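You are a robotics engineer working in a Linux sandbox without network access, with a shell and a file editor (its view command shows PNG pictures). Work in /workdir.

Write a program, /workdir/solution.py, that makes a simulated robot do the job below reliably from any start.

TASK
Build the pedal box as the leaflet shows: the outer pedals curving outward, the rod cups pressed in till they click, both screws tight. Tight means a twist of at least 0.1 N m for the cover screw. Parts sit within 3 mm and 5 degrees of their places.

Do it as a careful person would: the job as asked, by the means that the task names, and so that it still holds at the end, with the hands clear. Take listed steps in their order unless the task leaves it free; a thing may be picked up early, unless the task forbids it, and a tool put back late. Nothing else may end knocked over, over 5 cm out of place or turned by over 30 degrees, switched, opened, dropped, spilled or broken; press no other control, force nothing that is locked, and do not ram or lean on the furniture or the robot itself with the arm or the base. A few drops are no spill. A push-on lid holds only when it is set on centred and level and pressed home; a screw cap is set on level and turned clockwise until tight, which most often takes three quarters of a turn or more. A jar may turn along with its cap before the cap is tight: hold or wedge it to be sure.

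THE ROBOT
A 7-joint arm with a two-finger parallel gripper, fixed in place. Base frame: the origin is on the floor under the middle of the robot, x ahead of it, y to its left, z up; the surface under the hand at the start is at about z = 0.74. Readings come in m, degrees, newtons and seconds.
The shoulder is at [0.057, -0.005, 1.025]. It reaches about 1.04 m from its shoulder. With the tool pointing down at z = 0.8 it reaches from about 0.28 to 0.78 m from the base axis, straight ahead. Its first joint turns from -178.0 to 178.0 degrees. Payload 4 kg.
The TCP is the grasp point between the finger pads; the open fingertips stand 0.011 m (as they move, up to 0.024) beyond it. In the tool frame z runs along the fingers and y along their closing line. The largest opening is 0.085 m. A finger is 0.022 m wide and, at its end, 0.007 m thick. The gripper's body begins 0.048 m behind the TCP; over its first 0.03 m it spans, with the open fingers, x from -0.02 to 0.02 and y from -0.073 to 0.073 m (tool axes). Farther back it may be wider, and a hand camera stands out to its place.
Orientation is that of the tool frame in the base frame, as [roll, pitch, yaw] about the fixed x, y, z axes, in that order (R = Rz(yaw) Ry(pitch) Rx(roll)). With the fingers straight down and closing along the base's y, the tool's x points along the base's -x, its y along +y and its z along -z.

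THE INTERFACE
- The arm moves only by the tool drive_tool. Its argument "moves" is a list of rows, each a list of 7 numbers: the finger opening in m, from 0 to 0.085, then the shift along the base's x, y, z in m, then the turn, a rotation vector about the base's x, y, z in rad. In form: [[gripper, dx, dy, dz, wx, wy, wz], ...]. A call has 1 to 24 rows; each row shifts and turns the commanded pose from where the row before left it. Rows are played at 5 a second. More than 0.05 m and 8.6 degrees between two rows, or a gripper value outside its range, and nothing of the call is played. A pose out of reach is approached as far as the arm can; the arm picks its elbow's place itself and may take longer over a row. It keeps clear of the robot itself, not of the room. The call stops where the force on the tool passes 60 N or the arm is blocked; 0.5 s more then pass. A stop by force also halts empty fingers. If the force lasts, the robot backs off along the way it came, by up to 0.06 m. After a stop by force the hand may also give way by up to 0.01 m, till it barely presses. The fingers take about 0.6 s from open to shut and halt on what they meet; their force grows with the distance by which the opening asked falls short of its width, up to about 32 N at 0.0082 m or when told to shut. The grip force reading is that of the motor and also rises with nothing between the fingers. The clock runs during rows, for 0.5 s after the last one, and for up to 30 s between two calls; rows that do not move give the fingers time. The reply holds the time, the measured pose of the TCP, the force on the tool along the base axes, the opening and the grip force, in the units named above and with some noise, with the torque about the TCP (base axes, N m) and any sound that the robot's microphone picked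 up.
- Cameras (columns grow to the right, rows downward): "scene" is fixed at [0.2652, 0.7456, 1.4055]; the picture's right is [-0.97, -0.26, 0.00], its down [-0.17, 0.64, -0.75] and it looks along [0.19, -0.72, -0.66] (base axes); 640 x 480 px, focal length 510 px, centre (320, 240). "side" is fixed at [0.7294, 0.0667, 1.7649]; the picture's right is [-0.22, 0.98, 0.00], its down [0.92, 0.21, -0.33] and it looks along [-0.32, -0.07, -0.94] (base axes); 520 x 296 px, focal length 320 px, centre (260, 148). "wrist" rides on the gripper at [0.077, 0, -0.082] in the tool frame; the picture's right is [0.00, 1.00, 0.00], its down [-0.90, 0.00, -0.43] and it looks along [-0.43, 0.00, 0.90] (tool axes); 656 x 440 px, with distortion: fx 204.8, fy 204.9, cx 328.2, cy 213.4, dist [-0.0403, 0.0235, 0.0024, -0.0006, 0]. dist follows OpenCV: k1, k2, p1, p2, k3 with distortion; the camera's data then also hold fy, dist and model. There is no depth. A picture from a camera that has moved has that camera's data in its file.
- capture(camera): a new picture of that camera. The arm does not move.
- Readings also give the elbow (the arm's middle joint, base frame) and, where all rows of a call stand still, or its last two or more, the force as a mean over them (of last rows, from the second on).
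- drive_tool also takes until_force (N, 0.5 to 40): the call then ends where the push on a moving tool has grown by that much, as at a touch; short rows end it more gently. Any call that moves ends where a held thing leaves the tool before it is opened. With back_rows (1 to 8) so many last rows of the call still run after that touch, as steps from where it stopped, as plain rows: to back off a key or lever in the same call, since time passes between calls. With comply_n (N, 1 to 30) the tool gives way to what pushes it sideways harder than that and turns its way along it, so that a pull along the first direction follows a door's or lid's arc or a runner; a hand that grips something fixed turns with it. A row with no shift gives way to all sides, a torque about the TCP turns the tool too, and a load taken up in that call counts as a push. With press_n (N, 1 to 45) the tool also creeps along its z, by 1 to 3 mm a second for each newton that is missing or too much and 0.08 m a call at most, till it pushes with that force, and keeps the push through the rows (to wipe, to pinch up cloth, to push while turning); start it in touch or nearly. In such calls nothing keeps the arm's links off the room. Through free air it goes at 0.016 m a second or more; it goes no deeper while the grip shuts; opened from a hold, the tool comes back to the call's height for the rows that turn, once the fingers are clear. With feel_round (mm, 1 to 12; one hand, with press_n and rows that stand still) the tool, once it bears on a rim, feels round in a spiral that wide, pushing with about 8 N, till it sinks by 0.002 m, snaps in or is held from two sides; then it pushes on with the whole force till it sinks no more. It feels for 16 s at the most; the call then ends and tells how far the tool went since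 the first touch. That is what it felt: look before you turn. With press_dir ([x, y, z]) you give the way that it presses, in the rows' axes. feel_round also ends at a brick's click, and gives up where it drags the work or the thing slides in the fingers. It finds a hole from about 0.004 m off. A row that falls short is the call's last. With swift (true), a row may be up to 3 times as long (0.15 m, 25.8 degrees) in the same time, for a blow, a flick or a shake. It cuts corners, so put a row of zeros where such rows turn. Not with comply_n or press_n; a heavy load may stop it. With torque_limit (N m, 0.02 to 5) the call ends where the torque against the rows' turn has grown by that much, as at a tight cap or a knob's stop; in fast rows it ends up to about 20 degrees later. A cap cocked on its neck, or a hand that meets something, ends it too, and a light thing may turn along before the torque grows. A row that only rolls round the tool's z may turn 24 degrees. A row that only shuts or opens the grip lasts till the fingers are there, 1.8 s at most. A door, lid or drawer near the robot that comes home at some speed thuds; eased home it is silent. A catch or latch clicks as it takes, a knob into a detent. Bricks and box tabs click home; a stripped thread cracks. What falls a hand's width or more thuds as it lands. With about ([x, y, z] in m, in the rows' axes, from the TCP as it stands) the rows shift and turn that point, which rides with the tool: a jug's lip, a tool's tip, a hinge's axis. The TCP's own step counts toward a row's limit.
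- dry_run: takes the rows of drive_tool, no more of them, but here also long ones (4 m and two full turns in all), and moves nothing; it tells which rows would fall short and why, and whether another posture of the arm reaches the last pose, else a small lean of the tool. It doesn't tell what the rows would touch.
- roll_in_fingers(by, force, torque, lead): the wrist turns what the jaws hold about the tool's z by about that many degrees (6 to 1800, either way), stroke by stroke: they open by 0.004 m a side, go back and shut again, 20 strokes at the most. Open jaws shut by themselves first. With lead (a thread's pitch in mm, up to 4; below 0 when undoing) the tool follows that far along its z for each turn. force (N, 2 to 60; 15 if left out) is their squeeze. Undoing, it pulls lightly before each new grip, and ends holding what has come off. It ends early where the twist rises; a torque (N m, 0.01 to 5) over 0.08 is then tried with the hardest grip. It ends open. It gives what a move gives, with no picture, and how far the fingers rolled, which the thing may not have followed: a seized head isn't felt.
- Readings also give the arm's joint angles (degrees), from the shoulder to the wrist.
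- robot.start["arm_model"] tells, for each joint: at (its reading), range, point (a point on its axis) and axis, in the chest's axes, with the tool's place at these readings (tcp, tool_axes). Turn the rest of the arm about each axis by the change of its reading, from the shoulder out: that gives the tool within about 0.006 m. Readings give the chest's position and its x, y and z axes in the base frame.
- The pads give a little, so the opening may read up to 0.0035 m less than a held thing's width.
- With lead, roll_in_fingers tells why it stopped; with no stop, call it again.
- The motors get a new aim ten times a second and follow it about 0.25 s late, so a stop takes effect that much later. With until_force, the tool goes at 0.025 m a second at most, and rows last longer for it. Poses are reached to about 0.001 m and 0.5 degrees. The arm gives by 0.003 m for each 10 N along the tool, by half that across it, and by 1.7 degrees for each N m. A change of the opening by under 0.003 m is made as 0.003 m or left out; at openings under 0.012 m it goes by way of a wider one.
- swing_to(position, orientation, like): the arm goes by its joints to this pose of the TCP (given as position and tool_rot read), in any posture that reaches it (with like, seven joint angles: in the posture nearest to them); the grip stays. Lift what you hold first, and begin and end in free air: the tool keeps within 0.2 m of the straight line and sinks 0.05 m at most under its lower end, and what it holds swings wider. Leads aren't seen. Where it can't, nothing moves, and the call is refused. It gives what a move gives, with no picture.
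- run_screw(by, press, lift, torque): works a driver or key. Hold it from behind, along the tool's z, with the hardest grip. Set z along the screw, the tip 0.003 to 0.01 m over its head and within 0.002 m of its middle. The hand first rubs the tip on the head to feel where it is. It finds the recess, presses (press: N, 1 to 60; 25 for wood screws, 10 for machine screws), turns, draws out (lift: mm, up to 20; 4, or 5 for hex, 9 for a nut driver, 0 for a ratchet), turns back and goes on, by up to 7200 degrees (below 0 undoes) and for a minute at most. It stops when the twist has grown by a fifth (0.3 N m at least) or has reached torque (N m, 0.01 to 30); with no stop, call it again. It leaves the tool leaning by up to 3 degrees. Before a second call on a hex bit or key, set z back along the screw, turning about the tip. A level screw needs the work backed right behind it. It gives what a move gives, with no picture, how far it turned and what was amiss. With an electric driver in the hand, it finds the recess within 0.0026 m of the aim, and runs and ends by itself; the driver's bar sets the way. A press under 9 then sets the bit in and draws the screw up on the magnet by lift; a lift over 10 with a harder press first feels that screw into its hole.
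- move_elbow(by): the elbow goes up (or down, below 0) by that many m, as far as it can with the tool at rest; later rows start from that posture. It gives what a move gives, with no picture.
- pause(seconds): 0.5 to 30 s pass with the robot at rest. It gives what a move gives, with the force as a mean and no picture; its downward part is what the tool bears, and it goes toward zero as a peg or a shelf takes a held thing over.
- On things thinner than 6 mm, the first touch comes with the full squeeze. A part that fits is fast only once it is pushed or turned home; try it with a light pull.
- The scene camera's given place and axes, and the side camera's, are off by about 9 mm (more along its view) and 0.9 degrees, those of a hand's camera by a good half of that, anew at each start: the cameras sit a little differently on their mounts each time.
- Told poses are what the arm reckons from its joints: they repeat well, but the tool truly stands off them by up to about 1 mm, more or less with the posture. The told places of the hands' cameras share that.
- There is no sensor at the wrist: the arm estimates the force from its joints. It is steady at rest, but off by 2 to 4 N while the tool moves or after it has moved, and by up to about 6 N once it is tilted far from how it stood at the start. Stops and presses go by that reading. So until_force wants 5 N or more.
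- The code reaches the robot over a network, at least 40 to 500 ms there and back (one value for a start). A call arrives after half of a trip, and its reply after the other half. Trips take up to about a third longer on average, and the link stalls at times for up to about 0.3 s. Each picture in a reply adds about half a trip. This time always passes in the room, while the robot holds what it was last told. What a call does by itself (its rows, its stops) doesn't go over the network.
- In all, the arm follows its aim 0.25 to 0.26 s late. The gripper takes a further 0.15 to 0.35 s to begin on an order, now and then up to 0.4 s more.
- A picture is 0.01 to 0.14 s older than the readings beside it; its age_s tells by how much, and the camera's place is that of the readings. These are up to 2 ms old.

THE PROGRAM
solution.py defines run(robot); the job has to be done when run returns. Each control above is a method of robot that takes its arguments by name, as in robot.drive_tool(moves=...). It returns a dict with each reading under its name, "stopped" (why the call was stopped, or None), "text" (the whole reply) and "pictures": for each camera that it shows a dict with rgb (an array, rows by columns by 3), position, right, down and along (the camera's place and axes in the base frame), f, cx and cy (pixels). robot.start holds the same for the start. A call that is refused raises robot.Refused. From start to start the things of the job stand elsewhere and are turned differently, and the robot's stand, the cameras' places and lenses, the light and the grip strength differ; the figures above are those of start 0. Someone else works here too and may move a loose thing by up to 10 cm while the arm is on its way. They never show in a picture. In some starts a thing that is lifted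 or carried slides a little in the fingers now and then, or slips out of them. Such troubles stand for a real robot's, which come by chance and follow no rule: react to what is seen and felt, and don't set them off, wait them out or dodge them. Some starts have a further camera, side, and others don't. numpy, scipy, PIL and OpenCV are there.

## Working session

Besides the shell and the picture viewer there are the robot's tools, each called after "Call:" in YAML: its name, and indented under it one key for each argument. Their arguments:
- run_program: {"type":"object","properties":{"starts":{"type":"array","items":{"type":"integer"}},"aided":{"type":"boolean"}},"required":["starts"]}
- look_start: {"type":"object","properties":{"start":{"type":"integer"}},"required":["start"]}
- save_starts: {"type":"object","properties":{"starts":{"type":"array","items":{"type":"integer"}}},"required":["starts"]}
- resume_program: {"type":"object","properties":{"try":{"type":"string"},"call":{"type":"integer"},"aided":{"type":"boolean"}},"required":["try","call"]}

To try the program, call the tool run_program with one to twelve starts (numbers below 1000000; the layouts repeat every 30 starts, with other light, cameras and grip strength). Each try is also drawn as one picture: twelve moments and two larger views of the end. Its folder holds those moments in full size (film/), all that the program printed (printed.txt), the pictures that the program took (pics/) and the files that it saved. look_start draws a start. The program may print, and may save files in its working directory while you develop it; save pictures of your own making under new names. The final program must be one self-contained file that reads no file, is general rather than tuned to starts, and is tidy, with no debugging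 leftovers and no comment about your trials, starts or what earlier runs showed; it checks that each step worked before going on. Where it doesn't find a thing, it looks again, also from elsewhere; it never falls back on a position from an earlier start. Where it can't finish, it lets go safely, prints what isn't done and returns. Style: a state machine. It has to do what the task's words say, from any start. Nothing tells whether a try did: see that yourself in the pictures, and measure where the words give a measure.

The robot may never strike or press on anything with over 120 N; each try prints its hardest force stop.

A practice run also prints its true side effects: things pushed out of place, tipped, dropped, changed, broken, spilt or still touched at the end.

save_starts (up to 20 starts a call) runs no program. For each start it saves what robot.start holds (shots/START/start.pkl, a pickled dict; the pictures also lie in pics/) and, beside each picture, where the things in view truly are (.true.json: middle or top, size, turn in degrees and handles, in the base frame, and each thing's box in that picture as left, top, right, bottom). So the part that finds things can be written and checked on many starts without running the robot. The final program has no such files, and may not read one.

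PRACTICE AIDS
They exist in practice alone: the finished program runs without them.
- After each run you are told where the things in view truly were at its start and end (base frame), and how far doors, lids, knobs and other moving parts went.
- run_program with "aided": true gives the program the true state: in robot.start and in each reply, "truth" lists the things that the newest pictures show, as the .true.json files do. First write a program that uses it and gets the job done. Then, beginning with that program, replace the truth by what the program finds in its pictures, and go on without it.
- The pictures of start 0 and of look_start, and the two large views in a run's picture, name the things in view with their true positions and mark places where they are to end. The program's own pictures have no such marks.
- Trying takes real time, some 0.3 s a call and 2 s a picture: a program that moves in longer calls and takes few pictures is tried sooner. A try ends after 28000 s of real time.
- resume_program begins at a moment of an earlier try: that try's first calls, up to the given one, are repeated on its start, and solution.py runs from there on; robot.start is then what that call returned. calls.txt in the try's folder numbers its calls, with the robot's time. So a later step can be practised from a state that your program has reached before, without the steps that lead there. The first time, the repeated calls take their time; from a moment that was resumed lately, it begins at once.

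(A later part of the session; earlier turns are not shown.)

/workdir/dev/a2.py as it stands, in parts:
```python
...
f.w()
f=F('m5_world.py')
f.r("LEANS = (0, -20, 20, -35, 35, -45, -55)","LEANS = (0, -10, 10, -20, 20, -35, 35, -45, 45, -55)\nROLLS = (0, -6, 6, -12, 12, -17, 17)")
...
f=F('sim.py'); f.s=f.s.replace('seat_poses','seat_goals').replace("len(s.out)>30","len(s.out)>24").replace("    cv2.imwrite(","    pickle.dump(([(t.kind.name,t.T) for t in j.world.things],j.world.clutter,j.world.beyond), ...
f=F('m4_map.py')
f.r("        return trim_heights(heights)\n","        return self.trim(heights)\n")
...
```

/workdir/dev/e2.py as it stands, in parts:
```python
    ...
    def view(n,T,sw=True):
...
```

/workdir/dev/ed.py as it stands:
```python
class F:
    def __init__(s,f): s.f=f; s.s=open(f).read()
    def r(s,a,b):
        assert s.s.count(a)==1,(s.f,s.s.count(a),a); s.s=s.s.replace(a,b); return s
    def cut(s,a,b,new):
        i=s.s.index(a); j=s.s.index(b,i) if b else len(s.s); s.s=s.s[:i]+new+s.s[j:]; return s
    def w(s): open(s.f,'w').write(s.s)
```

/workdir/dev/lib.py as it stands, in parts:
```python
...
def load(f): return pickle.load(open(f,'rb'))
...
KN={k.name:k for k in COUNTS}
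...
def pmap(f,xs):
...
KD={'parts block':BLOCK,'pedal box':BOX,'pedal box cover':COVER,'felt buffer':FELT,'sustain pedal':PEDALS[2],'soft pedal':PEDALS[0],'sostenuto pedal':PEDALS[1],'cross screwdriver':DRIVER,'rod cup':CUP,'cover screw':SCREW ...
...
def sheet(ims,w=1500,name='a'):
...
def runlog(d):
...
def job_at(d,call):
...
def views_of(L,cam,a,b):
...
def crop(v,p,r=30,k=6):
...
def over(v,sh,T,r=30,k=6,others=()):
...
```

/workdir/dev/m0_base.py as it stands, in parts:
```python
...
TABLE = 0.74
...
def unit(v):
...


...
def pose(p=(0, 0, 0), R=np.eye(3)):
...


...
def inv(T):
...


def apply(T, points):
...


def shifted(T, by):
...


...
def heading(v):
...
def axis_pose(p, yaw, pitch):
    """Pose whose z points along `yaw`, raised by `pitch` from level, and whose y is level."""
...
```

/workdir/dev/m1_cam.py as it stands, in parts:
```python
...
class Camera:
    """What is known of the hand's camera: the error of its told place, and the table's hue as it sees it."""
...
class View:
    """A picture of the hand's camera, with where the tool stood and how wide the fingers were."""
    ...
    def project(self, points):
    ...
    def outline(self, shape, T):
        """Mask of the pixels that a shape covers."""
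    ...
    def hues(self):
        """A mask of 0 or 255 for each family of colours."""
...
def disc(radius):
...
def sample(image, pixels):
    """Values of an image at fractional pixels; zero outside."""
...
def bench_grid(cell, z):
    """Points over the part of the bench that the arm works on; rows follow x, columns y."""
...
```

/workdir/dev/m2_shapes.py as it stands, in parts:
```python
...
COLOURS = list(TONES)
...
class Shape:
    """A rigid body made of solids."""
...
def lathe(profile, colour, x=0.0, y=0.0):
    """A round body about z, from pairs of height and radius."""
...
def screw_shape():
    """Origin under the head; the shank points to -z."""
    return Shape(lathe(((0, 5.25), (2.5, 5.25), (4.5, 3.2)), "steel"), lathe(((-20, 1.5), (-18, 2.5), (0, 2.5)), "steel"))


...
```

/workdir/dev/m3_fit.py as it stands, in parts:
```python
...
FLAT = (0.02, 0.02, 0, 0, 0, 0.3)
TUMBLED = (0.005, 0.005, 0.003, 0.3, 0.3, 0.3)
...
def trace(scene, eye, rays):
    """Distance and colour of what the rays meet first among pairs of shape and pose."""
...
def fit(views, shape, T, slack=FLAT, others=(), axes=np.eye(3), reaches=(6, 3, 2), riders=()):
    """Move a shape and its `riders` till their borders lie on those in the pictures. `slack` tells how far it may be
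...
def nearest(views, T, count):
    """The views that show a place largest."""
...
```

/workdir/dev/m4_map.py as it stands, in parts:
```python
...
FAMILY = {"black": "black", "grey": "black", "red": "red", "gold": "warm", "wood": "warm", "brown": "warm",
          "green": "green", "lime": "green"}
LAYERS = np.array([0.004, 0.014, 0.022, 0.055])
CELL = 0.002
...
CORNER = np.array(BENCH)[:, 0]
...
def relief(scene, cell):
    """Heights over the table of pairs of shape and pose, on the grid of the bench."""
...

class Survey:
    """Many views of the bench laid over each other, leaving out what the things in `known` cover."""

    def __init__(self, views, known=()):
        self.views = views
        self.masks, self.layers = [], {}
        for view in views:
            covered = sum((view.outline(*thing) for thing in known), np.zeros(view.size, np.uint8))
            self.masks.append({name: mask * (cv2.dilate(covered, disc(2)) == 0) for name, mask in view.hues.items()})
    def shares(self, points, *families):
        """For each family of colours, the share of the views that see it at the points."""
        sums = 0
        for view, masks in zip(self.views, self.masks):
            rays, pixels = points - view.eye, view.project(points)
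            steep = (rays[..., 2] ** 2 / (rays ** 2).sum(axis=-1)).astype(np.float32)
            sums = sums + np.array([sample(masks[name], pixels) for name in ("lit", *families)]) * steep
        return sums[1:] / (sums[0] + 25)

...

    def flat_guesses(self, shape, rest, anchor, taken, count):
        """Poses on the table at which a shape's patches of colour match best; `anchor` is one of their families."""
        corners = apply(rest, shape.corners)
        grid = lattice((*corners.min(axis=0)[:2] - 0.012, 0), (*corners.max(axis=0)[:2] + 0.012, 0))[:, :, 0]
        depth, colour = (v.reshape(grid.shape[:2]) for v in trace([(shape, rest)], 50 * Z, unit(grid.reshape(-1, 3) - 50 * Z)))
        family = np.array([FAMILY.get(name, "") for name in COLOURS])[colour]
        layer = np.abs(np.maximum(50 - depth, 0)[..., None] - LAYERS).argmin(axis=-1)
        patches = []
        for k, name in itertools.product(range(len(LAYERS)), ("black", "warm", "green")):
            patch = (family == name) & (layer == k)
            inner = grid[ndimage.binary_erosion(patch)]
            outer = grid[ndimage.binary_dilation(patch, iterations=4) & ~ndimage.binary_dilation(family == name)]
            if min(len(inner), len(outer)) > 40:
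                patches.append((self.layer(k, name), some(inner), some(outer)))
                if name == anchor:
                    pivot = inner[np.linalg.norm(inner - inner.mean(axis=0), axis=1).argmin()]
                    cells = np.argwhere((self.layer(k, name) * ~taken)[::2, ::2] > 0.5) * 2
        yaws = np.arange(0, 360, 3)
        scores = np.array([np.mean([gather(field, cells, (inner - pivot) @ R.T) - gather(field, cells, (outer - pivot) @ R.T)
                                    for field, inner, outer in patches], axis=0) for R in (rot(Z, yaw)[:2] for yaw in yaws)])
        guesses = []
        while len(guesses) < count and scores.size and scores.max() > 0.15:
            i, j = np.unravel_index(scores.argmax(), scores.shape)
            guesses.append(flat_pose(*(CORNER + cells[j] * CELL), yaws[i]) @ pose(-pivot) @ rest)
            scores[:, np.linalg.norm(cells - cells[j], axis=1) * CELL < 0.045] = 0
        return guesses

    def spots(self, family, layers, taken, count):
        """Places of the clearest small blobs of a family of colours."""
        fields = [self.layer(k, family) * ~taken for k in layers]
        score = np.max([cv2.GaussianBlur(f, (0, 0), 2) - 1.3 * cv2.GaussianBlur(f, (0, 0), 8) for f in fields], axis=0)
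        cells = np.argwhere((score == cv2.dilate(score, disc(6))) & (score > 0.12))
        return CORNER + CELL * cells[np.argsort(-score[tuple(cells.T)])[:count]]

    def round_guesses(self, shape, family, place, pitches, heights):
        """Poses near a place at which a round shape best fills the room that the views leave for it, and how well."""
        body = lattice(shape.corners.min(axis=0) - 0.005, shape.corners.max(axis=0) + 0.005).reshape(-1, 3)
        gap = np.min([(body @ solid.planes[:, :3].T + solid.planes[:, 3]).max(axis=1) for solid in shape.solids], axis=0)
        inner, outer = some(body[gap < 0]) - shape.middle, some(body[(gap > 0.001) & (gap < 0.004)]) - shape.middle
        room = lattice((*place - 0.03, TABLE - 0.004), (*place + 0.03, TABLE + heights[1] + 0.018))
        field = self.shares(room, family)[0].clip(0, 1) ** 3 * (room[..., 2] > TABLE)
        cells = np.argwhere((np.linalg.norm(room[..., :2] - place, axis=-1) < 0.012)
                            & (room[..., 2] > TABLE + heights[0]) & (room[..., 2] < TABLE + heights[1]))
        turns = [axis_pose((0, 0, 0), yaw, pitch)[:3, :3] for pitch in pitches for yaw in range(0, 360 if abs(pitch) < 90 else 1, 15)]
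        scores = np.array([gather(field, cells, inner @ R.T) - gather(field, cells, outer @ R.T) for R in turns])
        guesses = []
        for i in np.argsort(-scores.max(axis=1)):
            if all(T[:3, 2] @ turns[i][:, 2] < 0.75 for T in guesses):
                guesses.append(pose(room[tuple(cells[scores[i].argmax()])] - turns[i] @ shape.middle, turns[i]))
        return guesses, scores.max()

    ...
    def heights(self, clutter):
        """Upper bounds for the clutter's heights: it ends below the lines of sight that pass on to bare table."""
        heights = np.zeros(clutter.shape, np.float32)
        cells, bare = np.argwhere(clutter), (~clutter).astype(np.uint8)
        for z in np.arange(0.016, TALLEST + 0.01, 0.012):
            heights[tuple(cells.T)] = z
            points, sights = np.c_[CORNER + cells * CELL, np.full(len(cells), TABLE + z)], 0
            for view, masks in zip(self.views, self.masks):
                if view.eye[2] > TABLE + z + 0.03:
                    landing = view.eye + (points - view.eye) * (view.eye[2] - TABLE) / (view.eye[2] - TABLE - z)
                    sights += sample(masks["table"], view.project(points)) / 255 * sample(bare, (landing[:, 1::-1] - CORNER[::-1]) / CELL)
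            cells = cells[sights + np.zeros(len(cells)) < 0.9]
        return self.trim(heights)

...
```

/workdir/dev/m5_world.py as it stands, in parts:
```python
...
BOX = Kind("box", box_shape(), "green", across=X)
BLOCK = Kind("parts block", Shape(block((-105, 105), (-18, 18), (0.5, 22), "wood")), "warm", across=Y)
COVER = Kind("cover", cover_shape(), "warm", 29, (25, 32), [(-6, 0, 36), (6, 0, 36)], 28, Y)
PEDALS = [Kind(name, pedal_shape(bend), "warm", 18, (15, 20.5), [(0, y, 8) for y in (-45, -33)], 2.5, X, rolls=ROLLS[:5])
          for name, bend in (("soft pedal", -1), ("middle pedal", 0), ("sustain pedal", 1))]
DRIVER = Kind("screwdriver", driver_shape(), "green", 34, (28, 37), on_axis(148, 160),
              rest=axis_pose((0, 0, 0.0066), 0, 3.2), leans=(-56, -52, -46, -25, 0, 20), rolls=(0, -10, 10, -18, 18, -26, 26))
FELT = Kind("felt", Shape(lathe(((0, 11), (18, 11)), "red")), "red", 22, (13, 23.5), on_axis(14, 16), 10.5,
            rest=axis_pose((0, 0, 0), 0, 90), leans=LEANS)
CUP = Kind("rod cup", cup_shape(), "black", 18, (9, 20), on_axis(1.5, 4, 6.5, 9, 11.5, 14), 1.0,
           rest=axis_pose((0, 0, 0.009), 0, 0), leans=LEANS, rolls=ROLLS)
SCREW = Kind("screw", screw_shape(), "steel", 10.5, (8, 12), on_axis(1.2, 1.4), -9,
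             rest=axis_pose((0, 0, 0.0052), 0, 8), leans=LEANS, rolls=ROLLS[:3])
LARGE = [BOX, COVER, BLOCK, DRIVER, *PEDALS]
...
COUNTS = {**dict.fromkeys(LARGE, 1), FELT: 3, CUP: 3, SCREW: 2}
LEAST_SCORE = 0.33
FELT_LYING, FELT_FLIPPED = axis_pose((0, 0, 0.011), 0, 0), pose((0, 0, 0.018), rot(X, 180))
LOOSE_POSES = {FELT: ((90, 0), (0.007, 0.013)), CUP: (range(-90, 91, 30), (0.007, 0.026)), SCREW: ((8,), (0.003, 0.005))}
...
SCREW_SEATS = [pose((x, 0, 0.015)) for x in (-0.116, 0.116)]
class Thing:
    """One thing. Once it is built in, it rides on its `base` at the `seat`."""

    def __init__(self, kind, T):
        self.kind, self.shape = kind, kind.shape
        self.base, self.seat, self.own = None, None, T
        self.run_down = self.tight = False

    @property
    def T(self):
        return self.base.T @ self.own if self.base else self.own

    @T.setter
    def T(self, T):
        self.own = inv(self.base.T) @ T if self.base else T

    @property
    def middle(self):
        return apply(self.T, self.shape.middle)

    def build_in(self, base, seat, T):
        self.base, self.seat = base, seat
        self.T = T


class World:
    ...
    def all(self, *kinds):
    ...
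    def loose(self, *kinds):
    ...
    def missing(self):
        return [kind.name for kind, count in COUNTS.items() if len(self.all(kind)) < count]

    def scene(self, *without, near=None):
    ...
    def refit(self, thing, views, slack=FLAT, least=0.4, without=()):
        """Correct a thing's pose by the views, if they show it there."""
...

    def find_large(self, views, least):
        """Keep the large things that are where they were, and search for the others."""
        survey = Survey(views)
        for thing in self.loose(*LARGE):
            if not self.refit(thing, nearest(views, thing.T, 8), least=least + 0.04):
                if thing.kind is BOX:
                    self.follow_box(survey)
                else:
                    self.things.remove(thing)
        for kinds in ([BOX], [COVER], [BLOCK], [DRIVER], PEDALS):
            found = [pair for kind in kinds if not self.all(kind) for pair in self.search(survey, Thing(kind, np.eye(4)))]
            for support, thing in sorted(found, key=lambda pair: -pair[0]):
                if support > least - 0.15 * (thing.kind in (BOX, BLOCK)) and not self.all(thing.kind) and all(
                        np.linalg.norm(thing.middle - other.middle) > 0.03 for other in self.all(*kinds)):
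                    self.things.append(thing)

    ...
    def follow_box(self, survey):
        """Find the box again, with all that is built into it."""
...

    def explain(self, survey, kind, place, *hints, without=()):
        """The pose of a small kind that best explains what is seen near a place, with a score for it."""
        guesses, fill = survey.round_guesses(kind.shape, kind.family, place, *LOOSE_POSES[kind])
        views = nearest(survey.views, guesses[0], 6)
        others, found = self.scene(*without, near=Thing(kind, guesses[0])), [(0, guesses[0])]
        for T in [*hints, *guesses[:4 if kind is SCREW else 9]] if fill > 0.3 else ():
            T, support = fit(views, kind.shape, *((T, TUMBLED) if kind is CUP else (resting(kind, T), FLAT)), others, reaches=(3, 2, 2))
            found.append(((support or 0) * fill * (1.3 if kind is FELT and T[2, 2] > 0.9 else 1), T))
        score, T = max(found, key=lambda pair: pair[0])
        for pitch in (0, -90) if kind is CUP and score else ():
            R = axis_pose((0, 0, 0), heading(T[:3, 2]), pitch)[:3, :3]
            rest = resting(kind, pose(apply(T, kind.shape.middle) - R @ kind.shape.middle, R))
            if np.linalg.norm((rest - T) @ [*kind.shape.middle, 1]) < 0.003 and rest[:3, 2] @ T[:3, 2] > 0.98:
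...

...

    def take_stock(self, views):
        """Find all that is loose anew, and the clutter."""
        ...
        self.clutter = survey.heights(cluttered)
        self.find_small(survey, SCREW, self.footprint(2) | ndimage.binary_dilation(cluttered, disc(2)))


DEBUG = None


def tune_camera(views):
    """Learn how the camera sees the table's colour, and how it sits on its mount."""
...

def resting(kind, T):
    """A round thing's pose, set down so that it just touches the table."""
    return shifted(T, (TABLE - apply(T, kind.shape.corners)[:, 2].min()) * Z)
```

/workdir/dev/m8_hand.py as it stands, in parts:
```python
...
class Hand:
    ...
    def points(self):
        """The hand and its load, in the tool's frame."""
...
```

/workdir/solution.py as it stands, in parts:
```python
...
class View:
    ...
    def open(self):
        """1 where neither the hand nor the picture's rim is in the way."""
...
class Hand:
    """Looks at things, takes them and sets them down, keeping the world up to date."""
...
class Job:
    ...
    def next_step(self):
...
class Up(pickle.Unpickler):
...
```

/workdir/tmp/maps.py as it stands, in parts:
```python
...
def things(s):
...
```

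View /workdir/tmp/a.png

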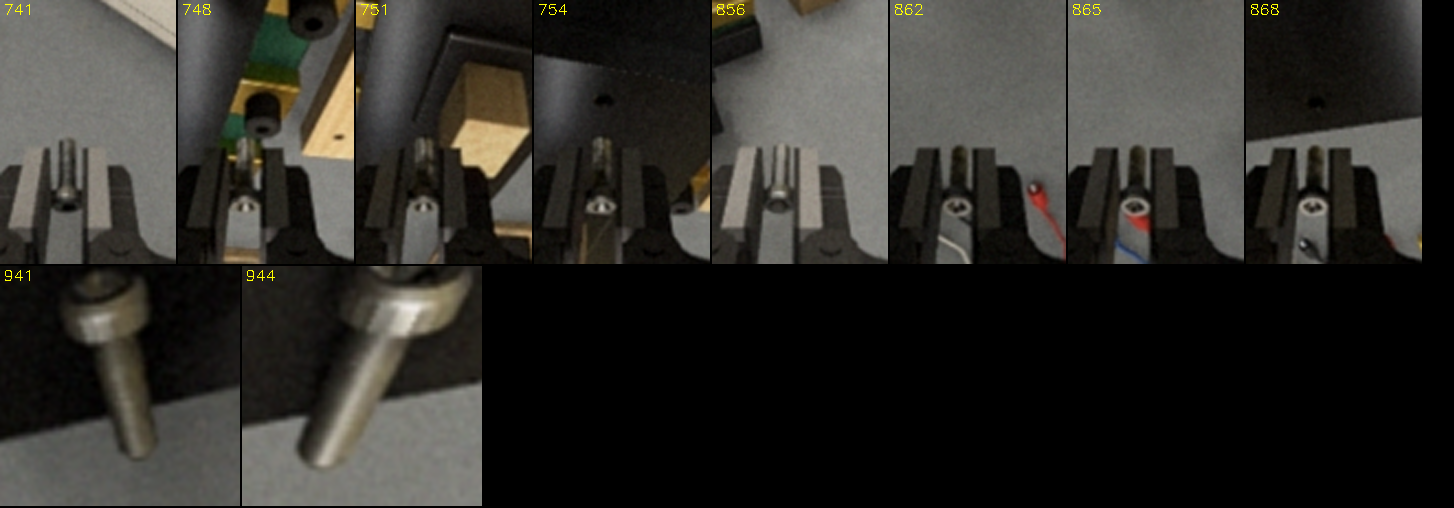

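```bash
cd /workdir/dev; cat > rep.py <<'EOF'
"""replay a run's own solution.py against its log from a checkpoint; collects in-hand views -> tmp/held_RUN.pkl"""
from lib import *
import types,shutil,tempfile
def one(d):
    path=os.path.abspath(glob.glob(f'{D}/../runs/{d}')[-1]); L=runlog(d)
    mod=types.ModuleType('sol'); sys.modules['sol']=mod; exec(compile(open(path+'/solution.py').read(),'sol','exec'),mod.__dict__)
    cs=[]
    with open(path+'/check.pkl','rb') as f:
        while True:
            try: cs.append(pickle.load(f))
            except EOFError: break
    out=[]
    class Done(BaseException): pass
    class Rb:
        class Refused(Exception): pass
        n=0; truth=None
        def __getattr__(s,name):
            def call(**kw):
                s.n+=1
                if s.n not in L or L[s.n][0]!=name: raise Done
                r=L[s.n][2]
                if isinstance(r,str): raise s.Refused(r)
                if name=='capture': s.truth=r['truth']; s.cap=s.n
                return r
            return call
    P=mod.P=Rb(); old=mod.Hand.study_load
    def study(s,view,slack):
        l=s.load; b=l.hold; old(s,view,slack)
        out.append(dict(run=d,n=P.cap,kind=l.thing.kind.name,first=slack[0]>.0015,before=b,after=l.hold,grip=l.grip.contacts,grasp=l.grasp,pic=L[P.cap][2]['pictures']['wrist'],tool=view.tool,opening=view.opening,
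            cam=(s.arm.camera.correction,s.arm.camera.hue),truth=P.truth,scene=[(t.kind.name,t.T) for t in s.world.things if t is not l.thing]))
    mod.Hand.study_load=study
    for n,name,b in cs:
        if name!='next_step': continue
        job,_=mod.Up(io.BytesIO(zlib.decompress(b))).load(); P.n=n
        try: job.next_step()()
        except (Done,Exception) as e: pass
    pickle.dump(out,open(f'{D}/../tmp/held_{d}.pkl','wb')); return d,len(out)
if __name__=='__main__': pmap(one,sys.argv[1:])
EOF
timeout 560 python rep.py 028_start5 028_start6 028_start2 027_start3 027_start4 027_start13 | grep -v pedal
```

```text
('028_start5', 47)
('028_start6', 62)
('028_start2', 48)
('027_start3', 50)
('027_start4', 46)
('027_start13', 53)
```

```bash
cd /workdir/dev; python - <<'EOF'
from ed import F
F('m3_fit.py').r('''reaches=(6, 3, 2), riders=()):
    """Move a shape and its `riders` till their borders lie on those in the pictures. `slack` tells how far it may be
    off along and about `axes`. Gives the pose and the share of the borders that were found there, or None if too few are in view."""''','''reaches=(6, 3, 2), riders=(), pivot=None):
    """Move a shape and its `riders` till their borders lie on those in the pictures. `slack` tells how far it may be
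    off along `axes` and about them, through its middle or a `pivot`. Gives the pose and the share of the borders that
    were found there, or None if too few are in view."""''').r("start, middle, state = T, apply(T, shape.middle), np.zeros(6)","start, middle, state = T, apply(T, shape.middle if pivot is None else pivot), np.zeros(6)").w()
EOF
cat > held.py <<'EOF'
from lib import *
TC = {BOX: (0, .02, .032), COVER: (0, 0, .028), PEDALS[0]: (-.0055, -.05, .0075), PEDALS[1]: (0, -.05, .007), PEDALS[2]: (.0055, -.05, .0075),
      FELT: (0, 0, .009), CUP: (0, 0, .0035), SCREW: (0, 0, -.0078), DRIVER: (0, 0, .102), BLOCK: (0, 0, .011)}
def data(kind):
    for f in sorted(glob.glob('../tmp/held_*.pkl')):
        for s in load(f):
            if s['kind']!=kind.name: continue
            cam=Camera(); cam.correction,cam.hue=s['cam']; s['view']=View(cam,s['pic'],s['tool'],s['opening']); s['others']=[(KN[n].shape,T) for n,T in s['scene']]
            yield s
def error(s,kind,T):
    c=apply(T,TC[kind]); ts=[t for t in s['truth'] if KD.get(t['name']) is kind]
    if not ts: return None
    t=min(ts,key=lambda t:np.linalg.norm(c-t['centre']))
    if np.linalg.norm(c-t['centre'])>.015: return None
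    side=unit(s['tool'][:3,1]*(1,1,0)); e=np.array([np.cross(side,Z),side,Z])@(c-t['centre'])*1000
    return np.r_[e,math.degrees(math.acos(np.clip(T[2,2],-1,1))),t['tilt']]
def f(e): return '-' if e is None else ' '.join(f'{v:4.1f}' for v in e[:3])+f' {e[3]:3.0f}/{e[4]:<3.0f}'
if __name__=='__main__':
  for s in data(SCREW):
    v=s['view']; side=unit(v.tool[:3,1]*(1,1,0)); axes=np.array([np.cross(side,Z),side,Z]).T
    if s['first']: hold=s['before']
    T0=v.tool@hold; res=[]
    for a in (0,):
        res.append(fit([v],SCREW.shape,T0,(.0007,.0002,.0005,.01,.2,.01),s['others'],axes,reaches=(5,3,2),pivot=(0,0,.0013)))
    T,sup=res[0]
    if s['first'] and (sup or 0)>.3: hold=inv(v.tool)@T
    if abs(s['after'][2,2])>.5: print(s['run'][-7:],s['n'],'F' if s['first'] else ' ','init',f(error(s,SCREW,T0)),'| old',f(error(s,SCREW,v.tool@s['after'])),'| new',f(error(s,SCREW,T)),sup and round(sup,2))
EOF
python held.py
```

```text
start13 865 F init  0.4 -0.2 -0.1  82/82  | old -0.5 -0.2  0.1  83/82  | new  0.1 -0.1  0.9  88/82  0.82
start13 884   init -1.6 -0.8  0.6   6/0   | old -0.8 -0.8 -0.1   0/0   | new -1.6 -0.8  0.6   5/0   0.55
start13 894   init -1.1 -0.1  0.8   6/1   | old -0.4 -0.1  0.1   1/1   | new -1.1 -0.1  0.6   5/1   0.94
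start13 1000 F init  0.3 -0.2 -0.8  82/81  | old  0.3 -0.2 -0.8  82/81  | new  0.3 -0.3 -1.0  81/81  0.28
start13 1085 F init  2.4 -0.4 -0.6  82/82  | old  2.4 -0.4 -0.6  82/82  | new  2.0 -0.4  1.4  94/82  0.38
start13 1102   init -0.6 -0.1  1.8  12/1   | old  0.4 -0.0  0.1   0/1   | new -2.0 -0.1  2.0  20/1   0.64
start13 1111   init -0.4 -0.2  2.0  12/1   | old  0.2 -0.1 -0.2   1/1   | new -2.0 -0.2  2.1  21/1   0.63
_start3 772 F init -1.9  0.8  0.5  82/82  | old -1.5  0.9  0.5  82/82  | new -1.6  0.8  0.5  82/82  0.68
_start3 789   init  0.7  0.2 -0.5   0/1   | old  0.6  0.3 -0.3   0/1   | new  0.6  0.3 -0.4   1/1   0.9
_start3 799   init -0.1  0.4 -0.5   0/1   | old -0.5  0.5 -0.9   1/1   | new -0.1  0.4 -0.5   0/1   None
_start3 918 F init -2.1 -0.2 -0.2  82/82  | old -2.6 -0.2 -0.2  82/82  | new -2.2 -0.2  0.3  85/82  0.77
_start3 927   init  0.5 -0.6 -0.4   3/0   | old  0.5 -0.7 -1.4   1/0   | new -0.3 -0.6 -0.4   8/0   0.83
_start3 930   init  1.3 -0.9  0.1   2/1   | old  1.3 -1.0 -1.0   0/1   | new  0.6 -1.0  0.2   7/1   0.62
_start4 640 F init  0.5 -0.2 -0.9  82/81  | old  0.5 -0.2 -0.9  82/81  | new  0.8 -0.4  0.1  88/81  0.75
_start4 649   init  0.1 -0.1  1.0   6/1   | old  0.4 -0.1 -0.5   1/1   | new -0.6 -0.2  0.8  10/1   0.56
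_start4 652   init  0.2 -0.2  1.1   6/1   | old  0.3 -0.1 -0.2   1/1   | new -0.8 -0.2  1.1  11/1   0.37
_start4 763 F init  1.3  0.2 -0.9  82/82  | old -1.1  0.1 -0.7  83/82  | new  0.8  0.1  1.1  94/82  0.55
_start4 774   init -1.1  0.3  2.3  11/1   | old  0.1  0.2 -0.1   1/1   | new -1.9  0.2  2.0  14/1   0.59
_start4 777   init -1.3 -0.3  2.0  11/2   | old -0.4 -0.0 -0.1   1/2   | new -2.6 -0.1  2.2  18/2   0.67
_start2 671 F init  1.8  1.7  0.5  82/82  | old  0.7  1.5  0.6  83/82  | new  1.5  1.6  1.6  89/82  0.69
_start2 681   init -1.0  0.4  0.7   6/1   | old -0.1  0.1 -0.2   0/1   | new -1.9  0.4  0.5  10/1   0.3
_start2 684   init -1.4 -0.1 -0.1   6/1   | old -0.4 -0.3 -0.5   1/1   | new -1.4 -0.1 -0.1   5/1   0.85
_start2 778 F init  0.9  0.8 -0.9  82/82  | old  0.3  0.5 -0.9  82/82  | new  0.6  0.6 -0.6  84/82  0.47
_start2 787   init -1.8 -1.2  1.0   2/1   | old -1.7 -1.3  0.1   0/1   | new -2.9 -1.2  0.8   8/1   0.52
_start2 790   init -2.5 -1.1  0.6   2/1   | old -2.4 -1.3  0.3   1/1   | new -2.8 -1.1  0.7   4/1   0.89
_start5 741 F init  0.1  0.0 -0.4  82/81  | old  0.1  0.0 -0.4  82/81  | new  0.1  0.0 -0.4  82/81  0.43
_start5 751   init -0.9  0.4 -1.0   0/2   | old -0.9  0.2 -0.1   0/2   | new -0.7  0.3 -0.8   1/2   0.52
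_start5 754   init -1.0  0.1 -1.6   1/3   | old -1.2 -0.2 -0.8   0/3   | new -1.0 -0.1 -1.4   0/3   0.5
_start5 856 F init  0.3 -0.4  3.5  82/71  | old  2.0 -0.3  3.3  81/71  | new  0.8 -0.4  1.7  71/71  0.49
_start5 865   init -2.8 -0.4 -1.2  11/13  | old -4.1 -0.3  0.2   0/13  | new -2.0 -0.4 -1.0  15/13  0.67
_start5 868   init -2.7 -0.4 -1.5  10/13  | old -4.1 -0.3 -0.1   0/13  | new -2.2 -0.4 -1.3  13/13  0.93
_start6 857 F init -1.7 -0.5  0.0  82/82  | old -1.7 -0.5  0.0  82/82  | new -1.7 -0.5 -0.4  80/82  0.42
_start6 866   init  0.1 -0.5 -2.0   3/1   | old -0.3 -0.5 -1.9   0/1   | new  0.2 -0.4 -1.9   3/1   0.47
_start6 1063 F init  0.2 -0.0 -0.8  82/81  | old -1.0  0.3 -0.7  82/81  | new -0.3  0.2 -0.3  85/81  0.62
_start6 1072   init  0.3  0.3 -0.3   3/1   | old  0.7  0.4 -1.1   0/1   | new -0.3  0.3 -0.3   7/1   0.41
_start6 1075   init  0.0  0.4  0.5   3/1   | old  0.4  0.5 -0.3   0/1   | new -0.8  0.4  0.7   9/1   0.42
_start6 1183 F init -0.8  0.6 -0.1  82/81  | old -0.4  0.3 -0.1  82/81  | new -0.5  0.4 -0.1  82/81  0.64
_start6 1192   init -0.2 -0.4 -0.9   0/2   | old -0.7 -0.5 -1.2   1/2   | new -1.2 -0.4 -0.9   6/2   0.47
_start6 1195   init  0.4 -0.0 -0.0   1/2   | old  0.0 -0.2  0.2   1/2   | new -0.4 -0.1  0.2   5/2   0.79
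```

```bash
cd /workdir/dev; rm -f ../tmp/a.png; cat > t7.py <<'EOF'
from held import *
L=runlog('028_start5'); j=job_at('028_start5',944); cam=j.arm.camera; w=j.world
V=views_of(L,cam,938,952); c=np.array([.563,-.016,.815]); cov=w.one(COVER); h=apply(cov.T,SCREW_SEATS[0][:3,3]); h2=apply(cov.T,SCREW_SEATS[1][:3,3]); h=min(h,h2,key=lambda p:np.linalg.norm(p-c))
T=axis_pose(c,heading(h-c),5)@pose((0,0,.0078)); oth=[(cov.shape,cov.T)]
T,s=fit(V,SCREW.shape,T,TUMBLED,oth,reaches=(8,5,3,2)); print(s,T[2,2],apply(T,TC[SCREW]))
ims=[over(v,SCREW.shape,T,40,4,oth) for v in V[:2]]
for s in data(SCREW):
    if (s['run'],s['n']) in (('027_start4',763),('027_start4',774),('027_start13',1102),('028_start2',671),('028_start2',681),('028_start5',865)):
        ims.append(over(s['view'],SCREW.shape,s['tool']@s['after'],22,7,s['others']))
sheet(ims,1300)
EOF
python t7.py
```

```text
0.5324387686483514 0.03298410861868251 [ 0.5636 -0.0158  0.8134]
```

View /workdir/tmp/a.png

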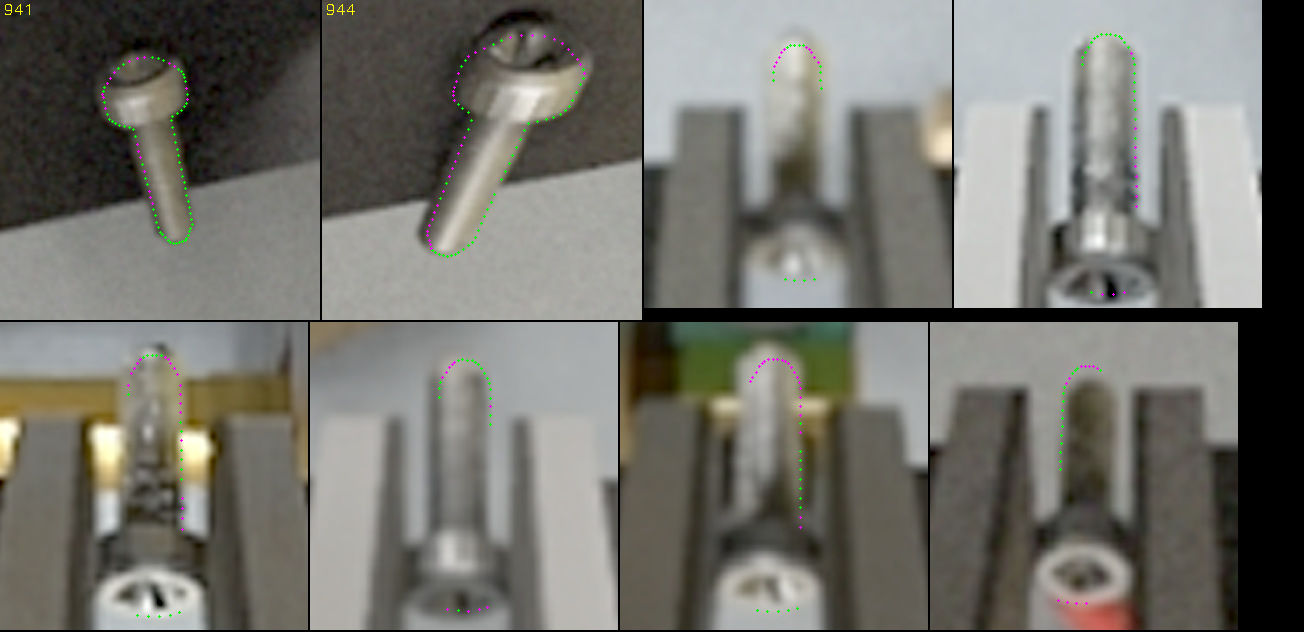

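```bash
cd /workdir/dev; rm -f ../tmp/a.png; cat > t7.py <<'EOF'
from held import *
sets=[]
L=runlog('028_start5'); j=job_at('028_start5',944); cam=j.arm.camera; w=j.world
V=views_of(L,cam,938,952); c=np.array([.563,-.016,.815]); cov=w.one(COVER); h=min((apply(cov.T,s[:3,3]) for s in SCREW_SEATS),key=lambda p:np.linalg.norm(p-c))
sets.append((V,axis_pose(c,heading(h-c),5)@pose((0,0,.0078)),[(cov.shape,cov.T)],TUMBLED))
for d in ('028_start5','028_start6','028_start2','027_start4'):
    L=runlog(d)
    for s in load(f'../tmp/held_{d}.pkl'):
        if s['kind']=='screw' and s['first']:
            cam=Camera(); cam.correction,cam.hue=s['cam']; V=views_of(L,cam,s['n']-20,s['n']-1)[-3:]
            sets.append((V,s['grasp']@s['before'],[],(.002,.002,.001,.03,.03,.1)))
def shape(p): r,h1,r2,h2,ln,rt,rs=p; return Shape(lathe(((0,r),(h1,r),(h2,r2)),'steel'),lathe(((-ln,rt),(-ln+.8,rs),(0,rs)),'steel'))
def score(p):
    sh=shape(p); return np.mean([fit(V,sh,T,sl,o,reaches=(3,2,2))[1] or 0 for V,T,o,sl in sets])
p=[5.25,3,4.3,4.5,20,2,2.5]; print(len(sets),np.mean([fit(V,SCREW.shape,T,sl,o,reaches=(3,2,2))[1] or 0 for V,T,o,sl in sets]),score(p))
for k,vals in enumerate([(5,5.25,5.5),(2.5,3,3.5,4),(3.6,4,4.4,4.8),(4.1,4.5,5),(19.5,20,20.5,21),(1.5,1.9,2.3),(2.3,2.5,2.7)]):
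    sc=[score(p[:k]+[v]+p[k+1:]) for v in vals]; p[k]=vals[int(np.argmax(sc))]; print(vals,np.round(sc,3))
print(p)
EOF
timeout 550 python t7.py
```

```text
19 0.763181085635658 0.7500226496651362
(5, 5.25, 5.5) [0.762 0.75  0.729]
(2.5, 3, 3.5, 4) [0.766 0.762 0.762 0.753]
(3.6, 4, 4.4, 4.8) [0.776 0.769 0.762 0.747]
(4.1, 4.5, 5) [0.771 0.776 0.77 ]
(19.5, 20, 20.5, 21) [0.777 0.776 0.774 0.766]
(1.5, 1.9, 2.3) [0.77  0.772 0.77 ]
(2.3, 2.5, 2.7) [0.779 0.772 0.754]
[5, 2.5, 3.6, 4.5, 19.5, 1.9, 2.3]
```

```bash
cd /workdir/dev; python - <<'EOF'
from ed import F
F('m2_shapes.py').r("lathe(((-20, 1.5), (-18, 2.5), (0, 2.5))","lathe(((-20, 1.8), (-19, 2.5), (0, 2.5))").r("(4.5, 3.2)), \"steel\")","(4.5, 3.5)), \"steel\")").w()
F('m3_fit.py').r('''reaches=(6, 3, 2), riders=(), pivot=None):
    """Move a shape and its `riders` till their borders lie on those in the pictures. `slack` tells how far it may be
    off along `axes` and about them, through its middle or a `pivot`. Gives the pose and the share of the borders that
    were found there, or None if too few are in view."""''','''reaches=(6, 3, 2), riders=()):
    """Move a shape and its `riders` till their borders lie on those in the pictures. `slack` tells how far it may be
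    off along and about `axes`. Gives the pose and the share of the borders that were found there, or None if too
    few are in view."""''').r("shape.middle if pivot is None else pivot","shape.middle").w()
F('m4_map.py').cut('class Survey:','    def flat_guesses','''def spots(fields, count):
    """Places of the clearest small blobs in some fields over the bench."""
    score = np.max([cv2.GaussianBlur(f, (0, 0), 2) - 1.3 * cv2.GaussianBlur(f, (0, 0), 8) for f in fields], axis=0)
    cells = np.argwhere((score == cv2.dilate(score, disc(6))) & (score > 0.12))
    return CORNER + CELL * cells[np.argsort(-score[tuple(cells.T)])[:count]]


class Survey:
    """Many views of the bench laid over each other, leaving out what the things in `known` cover."""

    def __init__(self, views, known=()):
        self.views, self.layers = views, {}
        covered = (sum((view.outline(*thing) for thing in known), np.zeros(view.size, np.uint8)) for view in views)
        self.free = [cv2.dilate(mask, disc(2)) == 0 for mask in covered]

    def worth(self, view, points):
        """How much a view counts for each point."""
        rays = points - view.eye
        return (rays[..., 2] ** 2 / (rays ** 2).sum(axis=-1)).astype(np.float32)

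    def shares(self, points, *families):
        """For each family of colours, the share of the views that see it at the points."""
        sums = 0
        for view, free in zip(self.views, self.free):
            pixels, worth = view.project(points), self.worth(view, points)
            sums = sums + np.array([sample(view.hues[name] * free, pixels) for name in ("lit", *families)]) * worth
        return sums[1:] / (sums[0] + 25)

    def layer(self, k, family):
        if k not in self.layers:
            families = list(self.views[0].hues)
            self.layers[k] = dict(zip(families, self.shares(bench_grid(CELL, TABLE + LAYERS[k]), *families)))
        return self.layers[k][family]

''').cut('    def spots(self','    def round_guesses','').r("TABLE - 0.004), (*place","TABLE + max(-0.004, heights[0] - 0.02)), (*place").r('''            for view, masks in zip(self.views, self.masks):
                if view.eye''','''            for view, free in zip(self.views, self.free):
                if view.eye''').r('''                    sights += sample(masks["table"], view.project(points)) / 255 * sample(bare, (landing[:, 1::-1] - CORNER[::-1]) / CELL)''','''                    clear = sample(view.hues["table"] * free, view.project(points)) / 255
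                    sights += clear * sample(bare, (landing[:, 1::-1] - CORNER[::-1]) / CELL)''').w()
s=open('m4_map.py').read()+'''

class Rummage(Survey):
    """A Survey for one family of colours that looks onto and into the things of a scene, where they have other colours."""

    def __init__(self, views, scene, family):
        super().__init__(views)
        alike = (family, "warm") if family == "steel" else (family,)
        self.scene, self.alike = scene, np.array([FAMILY.get(name, name) in alike for name in COLOURS])

    def worth(self, view, points):
        rays = (points - view.eye).reshape(-1, 3)
        depth, colour = trace(self.scene, view.eye, unit(rays))
        telling = (depth > np.linalg.norm(rays, axis=1)) & ~self.alike[colour]
        return super().worth(view, points) * telling.reshape(points.shape[:-1])
'''; open('m4_map.py','w').write(s)
F('m5_world.py').r('''    """One thing. Once it is built in, it rides on its `base` at the `seat`."""

    def __init__(self, kind, T):
        self.kind, self.shape = kind, kind.shape''','''    """One thing. Once it is built in, it rides on its `base` at the `seat`. One that has fallen onto other things
    has the height of its `perch` over the table."""

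    def __init__(self, kind, T, perch=0):
        self.kind, self.shape, self.perch = kind, kind.shape, perch''').cut('    def find_large','        for kinds in','''    def find_large(self, views, least):
        """Keep the large things that are where they were, and search for the others."""
        survey = Survey(views)
        for thing in self.loose(*LARGE):
            if not self.refit(thing, nearest(views, thing.T, 8), TUMBLED if thing.perch else FLAT, least + 0.04):
                if thing.kind is BOX:
                    self.follow_box(survey)
                else:
                    self.things.remove(thing)
''').cut('    def explain','    def take_stock','''    def explain(self, survey, kind, place, *hints, without=(), perch=0):
        """The Thing of a small kind that best explains what is seen near a place, with a score for it."""
        pitches, heights = LOOSE_POSES[CUP if perch and kind is FELT else kind]
        guesses, fill = survey.round_guesses(kind.shape, kind.family, place, pitches, np.add(heights, perch))
        views, tumbles = nearest(survey.views, guesses[0], 6), len(pitches) > 2
        others, found = self.scene(*without, near=Thing(kind, guesses[0])), [(0, guesses[0])]
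        for T in [*hints, *guesses[:4 if kind is SCREW else 9]] if fill > 0.3 else ():
            start, slack = (T, TUMBLED) if tumbles else (resting(kind, T, perch), FLAT)
            T, support = fit(views, kind.shape, start, slack, others, reaches=(3, 2, 2))
            found.append(((support or 0) * fill * (1.3 if kind is FELT and abs(T[2, 2]) > 0.9 else 1), T))
        score, T = max(found, key=lambda pair: pair[0])
        if kind is FELT and T[2, 2] < 0:
            T = T @ FELT_FLIPPED
        for pitch in (0, -90, 90) if tumbles and score else ():
            R = axis_pose((0, 0, 0), heading(T[:3, 2]), pitch)[:3, :3]
            rest = resting(kind, pose(apply(T, kind.shape.middle) - R @ kind.shape.middle, R), perch)
            if np.linalg.norm((rest - T) @ [*kind.shape.middle, 1]) < 0.003 and rest[:3, 2] @ T[:3, 2] > 0.98:
                T = fit(views, kind.shape, rest, FLAT, others, reaches=(3, 2))[0]
        return score, Thing(kind, T, perch)

    def confirm(self, thing, views):
        """Correct a loose thing's pose by close views; tells whether it is there."""
        if thing.kind in LARGE:
            return self.refit(thing, views, TUMBLED if thing.perch else FLAT)
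        if thing.perch:
            survey = Rummage(views, self.scene(thing, near=thing), thing.kind.family)
        else:
            survey = Survey(views, self.scene(thing, *self.loose(*PEDALS), near=thing))
        score, found = self.explain(survey, thing.kind, thing.middle[:2], thing.T, without=[thing], perch=thing.perch)
        if score > LEAST_SCORE:
            thing.T = found.T
        return score > LEAST_SCORE

    def wanted(self, kind):
        return COUNTS[kind] - len(self.all(kind))

    def admit(self, found):
        """Add the best of some pairs of a score and a small Thing."""
        for score, thing in sorted(found, key=lambda pair: -pair[0]):
            if DEBUG is not None: DEBUG.append((thing.kind.name, score, thing.middle))
            if score > LEAST_SCORE and self.wanted(thing.kind) and all(
                    np.linalg.norm(thing.middle - other.middle) > 0.012 for other in self.all(thing.kind)):
                self.things.append(thing)

    def find_small(self, survey, kind, taken):
        """Search the table for the loose things of a small kind."""
        if self.wanted(kind):
            fields = [survey.layer(k, kind.family) * ~(taken | self.beyond) for k in ((0,) if kind is SCREW else (1, 2))]
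            self.admit([self.explain(survey, kind, place) for place in spots(fields, self.wanted(kind) + 5)])

    def find_perched(self, views, kind):
        """Search for things of a small kind that have fallen onto or into other things."""
        survey, radius = Rummage(views, self.scene(), kind.family), kind.width / 2.2
        perches = cv2.dilate(relief(self.scene(), CELL), disc(round(radius / CELL / 2)))
        field, near = np.zeros_like(perches), cv2.dilate(perches, disc(6)) > 0
        field[near] = survey.shares(bench_grid(CELL, TABLE + radius)[near] + np.outer(perches[near], Z), kind.family)[0]
        self.admit([self.explain(survey, kind, place, perch=perches[tuple(((place - CORNER) / CELL).round().astype(int))] + 1e-4)
                    for place in spots([field], self.wanted(kind) + 3)])

''').r('''disc(2)))


DEBUG''','''disc(2)))
        for kind in (FELT, CUP, SCREW):
            if self.wanted(kind):
                self.find_perched(views, kind)


DEBUG''').r('''def resting(kind, T):
    """A round thing's pose, set down so that it just touches the table."""
    return shifted(T, (TABLE -''','''def resting(kind, T, perch=0):
    """A round thing's pose, set down so that it just touches the table or its perch."""
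    return shifted(T, (TABLE + perch -''').r("[kind.name for kind, count in COUNTS.items() if len(self.all(kind)) < count]","[kind.name for kind in COUNTS if self.wanted(kind)]").w()
EOF
cat > t7.py <<'EOF'
from held import *
import lib
L=runlog('028_start5'); j=job_at('028_start5',957); w=j.world
for t in w.things: t.perch=0
bad=[s for s in w.all(SCREW) if not s.run_down][0]; w.things.remove(bad)
V=views_of(L,j.arm.camera,957,1016); lib.DEBUG=[]; t0=time.time(); w.find_perched(V,SCREW); print(len(V),time.time()-t0,lib.DEBUG)
for d in ('028_start5','028_start6','028_start2','027_start4','027_start3'):
    L=runlog(d); tr=open(f'../runs/{d}/trace.txt').read().split('\n'); on=False
    for l in tr:
        if 'TAKE' in l: on='screw at' in l
        if on and ' sits ' in l:
            n=int(l[1:].split()[0]); j=job_at(d,n); w=j.world
            for t in w.things: t.perch=0
            V=views_of(L,j.arm.camera,n-5,n); c=w.one(COVER); p=np.mean([v.tool[:3,3] for v in V],axis=0)
            seat=min((c.T@s for s in SCREW_SEATS),key=lambda T:np.linalg.norm(T[:3,3]-p)); wo=[s for s in w.all(SCREW) if not s.base or np.linalg.norm(s.middle-seat[:3,3])<.03]
            t0=time.time(); sc,th=w.explain(Rummage(V,w.scene(*wo),'steel'),SCREW,seat[:2,3],without=wo,perch=seat[2,3]-TABLE)
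            print(d,l[:70],len(V),round(sc,2),round(time.time()-t0,1))
EOF
timeout 550 python t7.py
```

```text
Traceback (most recent call last):
  File "/workdir/dev/t7.py", line 6, in <module>
    V=views_of(L,j.arm.camera,957,1016); lib.DEBUG=[]; t0=time.time(); w.find_perched(V,SCREW); print(len(V),time.time()-t0,lib.DEBUG)
                                                                       ~~~~~~~~~~~~~~^^^^^^^^^
  File "/workdir/dev/m5_world.py", line 224, in find_perched
    self.admit([self.explain(survey, kind, place, perch=perches[tuple(((place - CORNER) / CELL).round().astype(int))] + 1e-4)
                ~~~~~~~~~~~~^^^^^^^^^^^^^^^^^^^^^^^^^^^^^^^^^^^^^^^^^^^^^^^^^^^^^^^^^^^^^^^^^^^^^^^^^^^^^^^^^^^^^^^^^^^^^^^^^
  File "/workdir/dev/m5_world.py", line 171, in explain
    guesses, fill = survey.round_guesses(kind.shape, kind.family, place, pitches, np.add(heights, perch))
                    ~~~~~~~~~~~~~~~~~~~~^^^^^^^^^^^^^^^^^^^^^^^^^^^^^^^^^^^^^^^^^^^^^^^^^^^^^^^^^^^^^^^^^
  File "/workdir/dev/m4_map.py", line 111, in round_guesses
    for i in np.argsort(-scores.max(axis=1)):
                         ~~~~~~~~~~^^^^^^^^
ValueError: zero-size array to reduction operation maximum which has no identity
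```

```bash
cd /workdir/dev; python - <<'EOF'
from ed import F
F('m4_map.py').r("TABLE + max(-0.004, heights[0] - 0.02)), (*place","TABLE + heights[0] - 0.015), (*place").w()
EOF
timeout 550 python t7.py
```

```text
17 1.9653656482696533 [('screw', np.float32(0.2838748), array([ 0.5638, -0.0165,  0.8148])), ('screw', np.float32(0.11728035), array([0.7163, 0.3713, 0.7701])), ('screw', 0, array([0.724 , 0.142 , 0.7661])), ('screw', 0, array([0.724 , 0.112 , 0.7661]))]
028_start5 [767 1292s]   sits True 0.63 d[0.2, 0.3, 0.4] err[0, 0, -1] tilt0 2 0.13 0.2
028_start5 [802 1490s]   sits True 0.41 d[-0.1, 0.3, 1.0] err[0, 0, 0] tilt0 2 0.12 0.2
028_start5 [944 1697s]   sits True 0.52 d[-0.2, -0.2, -1.1] err[2, 11, -9] tilt85 2 0.2 0.2
028_start6 [1088 1840s]   sits True 0.69 d[-0.2, 0.3, 1.2] err[0, 0, 1] tilt0 2 0.09 0.2
028_start6 [1125 2043s]   sits True 0.44 d[0.2, 0.1, 0.9] err[0, 1, -1] tilt0 2 0.19 0.2
028_start6 [1208 2179s]   sits True 0.66 d[0.3, -0.3, 0.8] err[0, 0, 1] tilt0 2 0.12 0.2
028_start6 [1244 2400s]   sits True 0.51 d[-0.0, 0.4, 1.6] err[0, 0, 1] tilt0 2 0.18 0.2
028_start2 [697 1278s]   sits True 0.5 d[0.1, -0.6, 0.5] err[-1, 1, -1] tilt0 2 0.17 0.2
028_start2 [729 1482s]   sits True 0.42 d[-0.5, 0.7, 0.8] err[1, -1, 0] tilt0 2 0.18 0.1
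028_start2 [803 1609s]   sits True 0.48 d[-0.1, 0.2, -0.4] err[2, -1, -1] tilt0 2 0.14 0.2
028_start2 [840 1824s]   sits True 0.46 d[-0.2, -0.6, 0.9] err[1, 0, 0] tilt0 2 0.17 0.2
027_start4 [665 969s]   sits True 0.54 d[-0.1, -0.1, 0.3] err[1, 1, 0] tilt0 2 0.13 0.2
027_start4 [703 1176s]   sits True 0.42 d[0.1, 0.0, 0.2] err[0, 1, 0] tilt0 2 0.14 0.2
027_start4 [790 1306s]   sits True 0.46 d[-0.5, -0.1, 0.9] err[0, 0, 0] tilt0 2 0.17 0.2
027_start4 [826 1494s]   sits True 0.48 d[0.1, 0.6, 0.9] err[0, 0, 0] tilt0 2 0.14 0.2
027_start3 [814 1542s]   sits True 0.67 d[-0.6, -0.2, 1.5] err[1, 2, 1] tilt0 2 0.09 0.2
027_start3 [860 1886s]   sits True 0.47 d[0.1, -0.4, 0.7] err[0, 1, 0] tilt0 2 0.18 0.2
027_start3 [943 2052s]   sits True 0.49 d[0.3, 0.3, 1.0] err[1, 0, 1] tilt0 2 0.14 0.2
027_start3 [987 2284s]   sits True 0.48 d[0.0, 0.5, 0.0] err[0, 0, 0] tilt0 2 0.16 0.2
```

```bash
cd /workdir/dev; rm -f ../tmp/a.png; cat > t8.py <<'EOF'
from held import *
L=runlog('028_start5'); j=job_at('028_start5',957); w=j.world; c=[.5638,-.0165,.815]
V=views_of(L,j.arm.camera,938,952)+nearest(views_of(L,j.arm.camera,957,1016),pose(c),6)
top=[];bot=[]
for v in V:
    r=40 if v.n<946 else 18; k=144/2/r
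    top.append(cv2.resize(crop(v,c,r,4),(144,144))); import copy; u=copy.copy(v); u.rgb=np.repeat(v.hues['steel'][...,None],3,2); bot.append(cv2.resize(crop(u,c,r,4),(144,144)))
sheet(top+bot,146*len(V))
EOF
python t8.py
```

```text
(no output)
```

View /workdir/tmp/a.png

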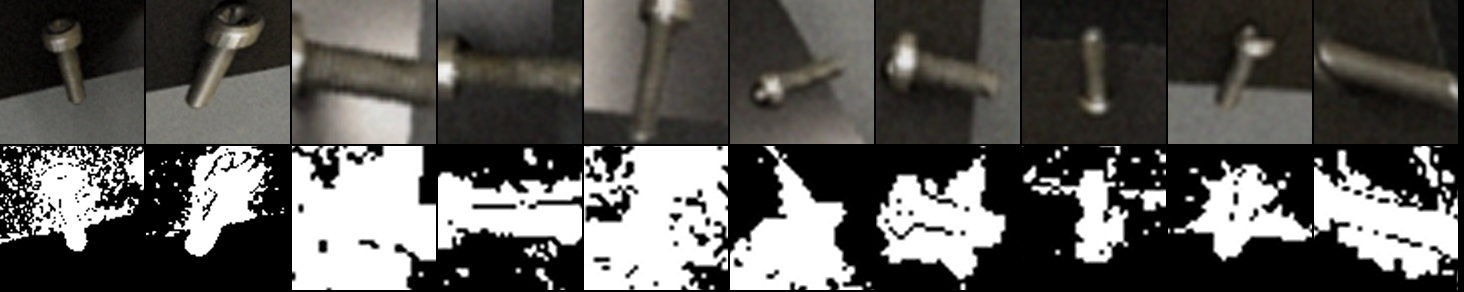

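```bash
cd /workdir/dev; python - <<'EOF'
from ed import F
F('m1_cam.py').r('''        return {hue: mask''','''        masks["glint"] = cv2.morphologyEx(g, cv2.MORPH_TOPHAT, np.ones((45, 45))) > 0.17
        return {hue: mask''').w()
F('m4_map.py').r('''        alike = (family, "warm") if family == "steel" else (family,)
        self.scene, self.alike = scene, np.array([FAMILY.get(name, name) in alike for name in COLOURS])
''','''        families = np.array([FAMILY.get(name, name) for name in COLOURS])
        self.scene = scene
        self.family, self.alike = ("glint", families != "black") if family == "steel" else (family, families == family)

    def shares(self, points, *_):
        return super().shares(points, self.family)
''').w()
EOF
timeout 550 python t7.py | awk '{print $1,$2,$(NF-3),$(NF-1)}' | tr '\n' ';'; timeout 100 python t7.py | head -1
```

```text
17 1.7103018760681152 , ,;028_start5 [767 tilt0 0.15;028_start5 [802 tilt0 0.17;028_start5 [944 tilt85 0.34;028_start6 [1088 tilt0 0.13;028_start6 [1125 tilt0 0.14;028_start6 [1208 tilt0 0.12;028_start6 [1244 tilt0 0.22;028_start2 [697 tilt0 0.14;028_start2 [729 tilt0 0.16;028_start2 [803 tilt0 0.13;028_start2 [840 tilt0 0.09;027_start4 [665 tilt0 0.16;027_start4 [703 tilt0 0.12;027_start4 [790 tilt0 0.14;027_start4 [826 tilt0 0.12;027_start3 [814 tilt0 0.14;027_start3 [860 tilt0 0.16;027_start3 [943 tilt0 0.13;027_start3 [987 tilt0 0.2;17 1.7740087509155273 [('screw', np.float32(0.37542012), array([ 0.5638, -0.0165,  0.8148])), ('screw', 0, array([0.54  , 0.244 , 0.8147])), ('screw', 0, array([0.71  , 0.356 , 0.7772])), ('screw', 0, array([0.636 , 0.228 , 0.8147]))]
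```

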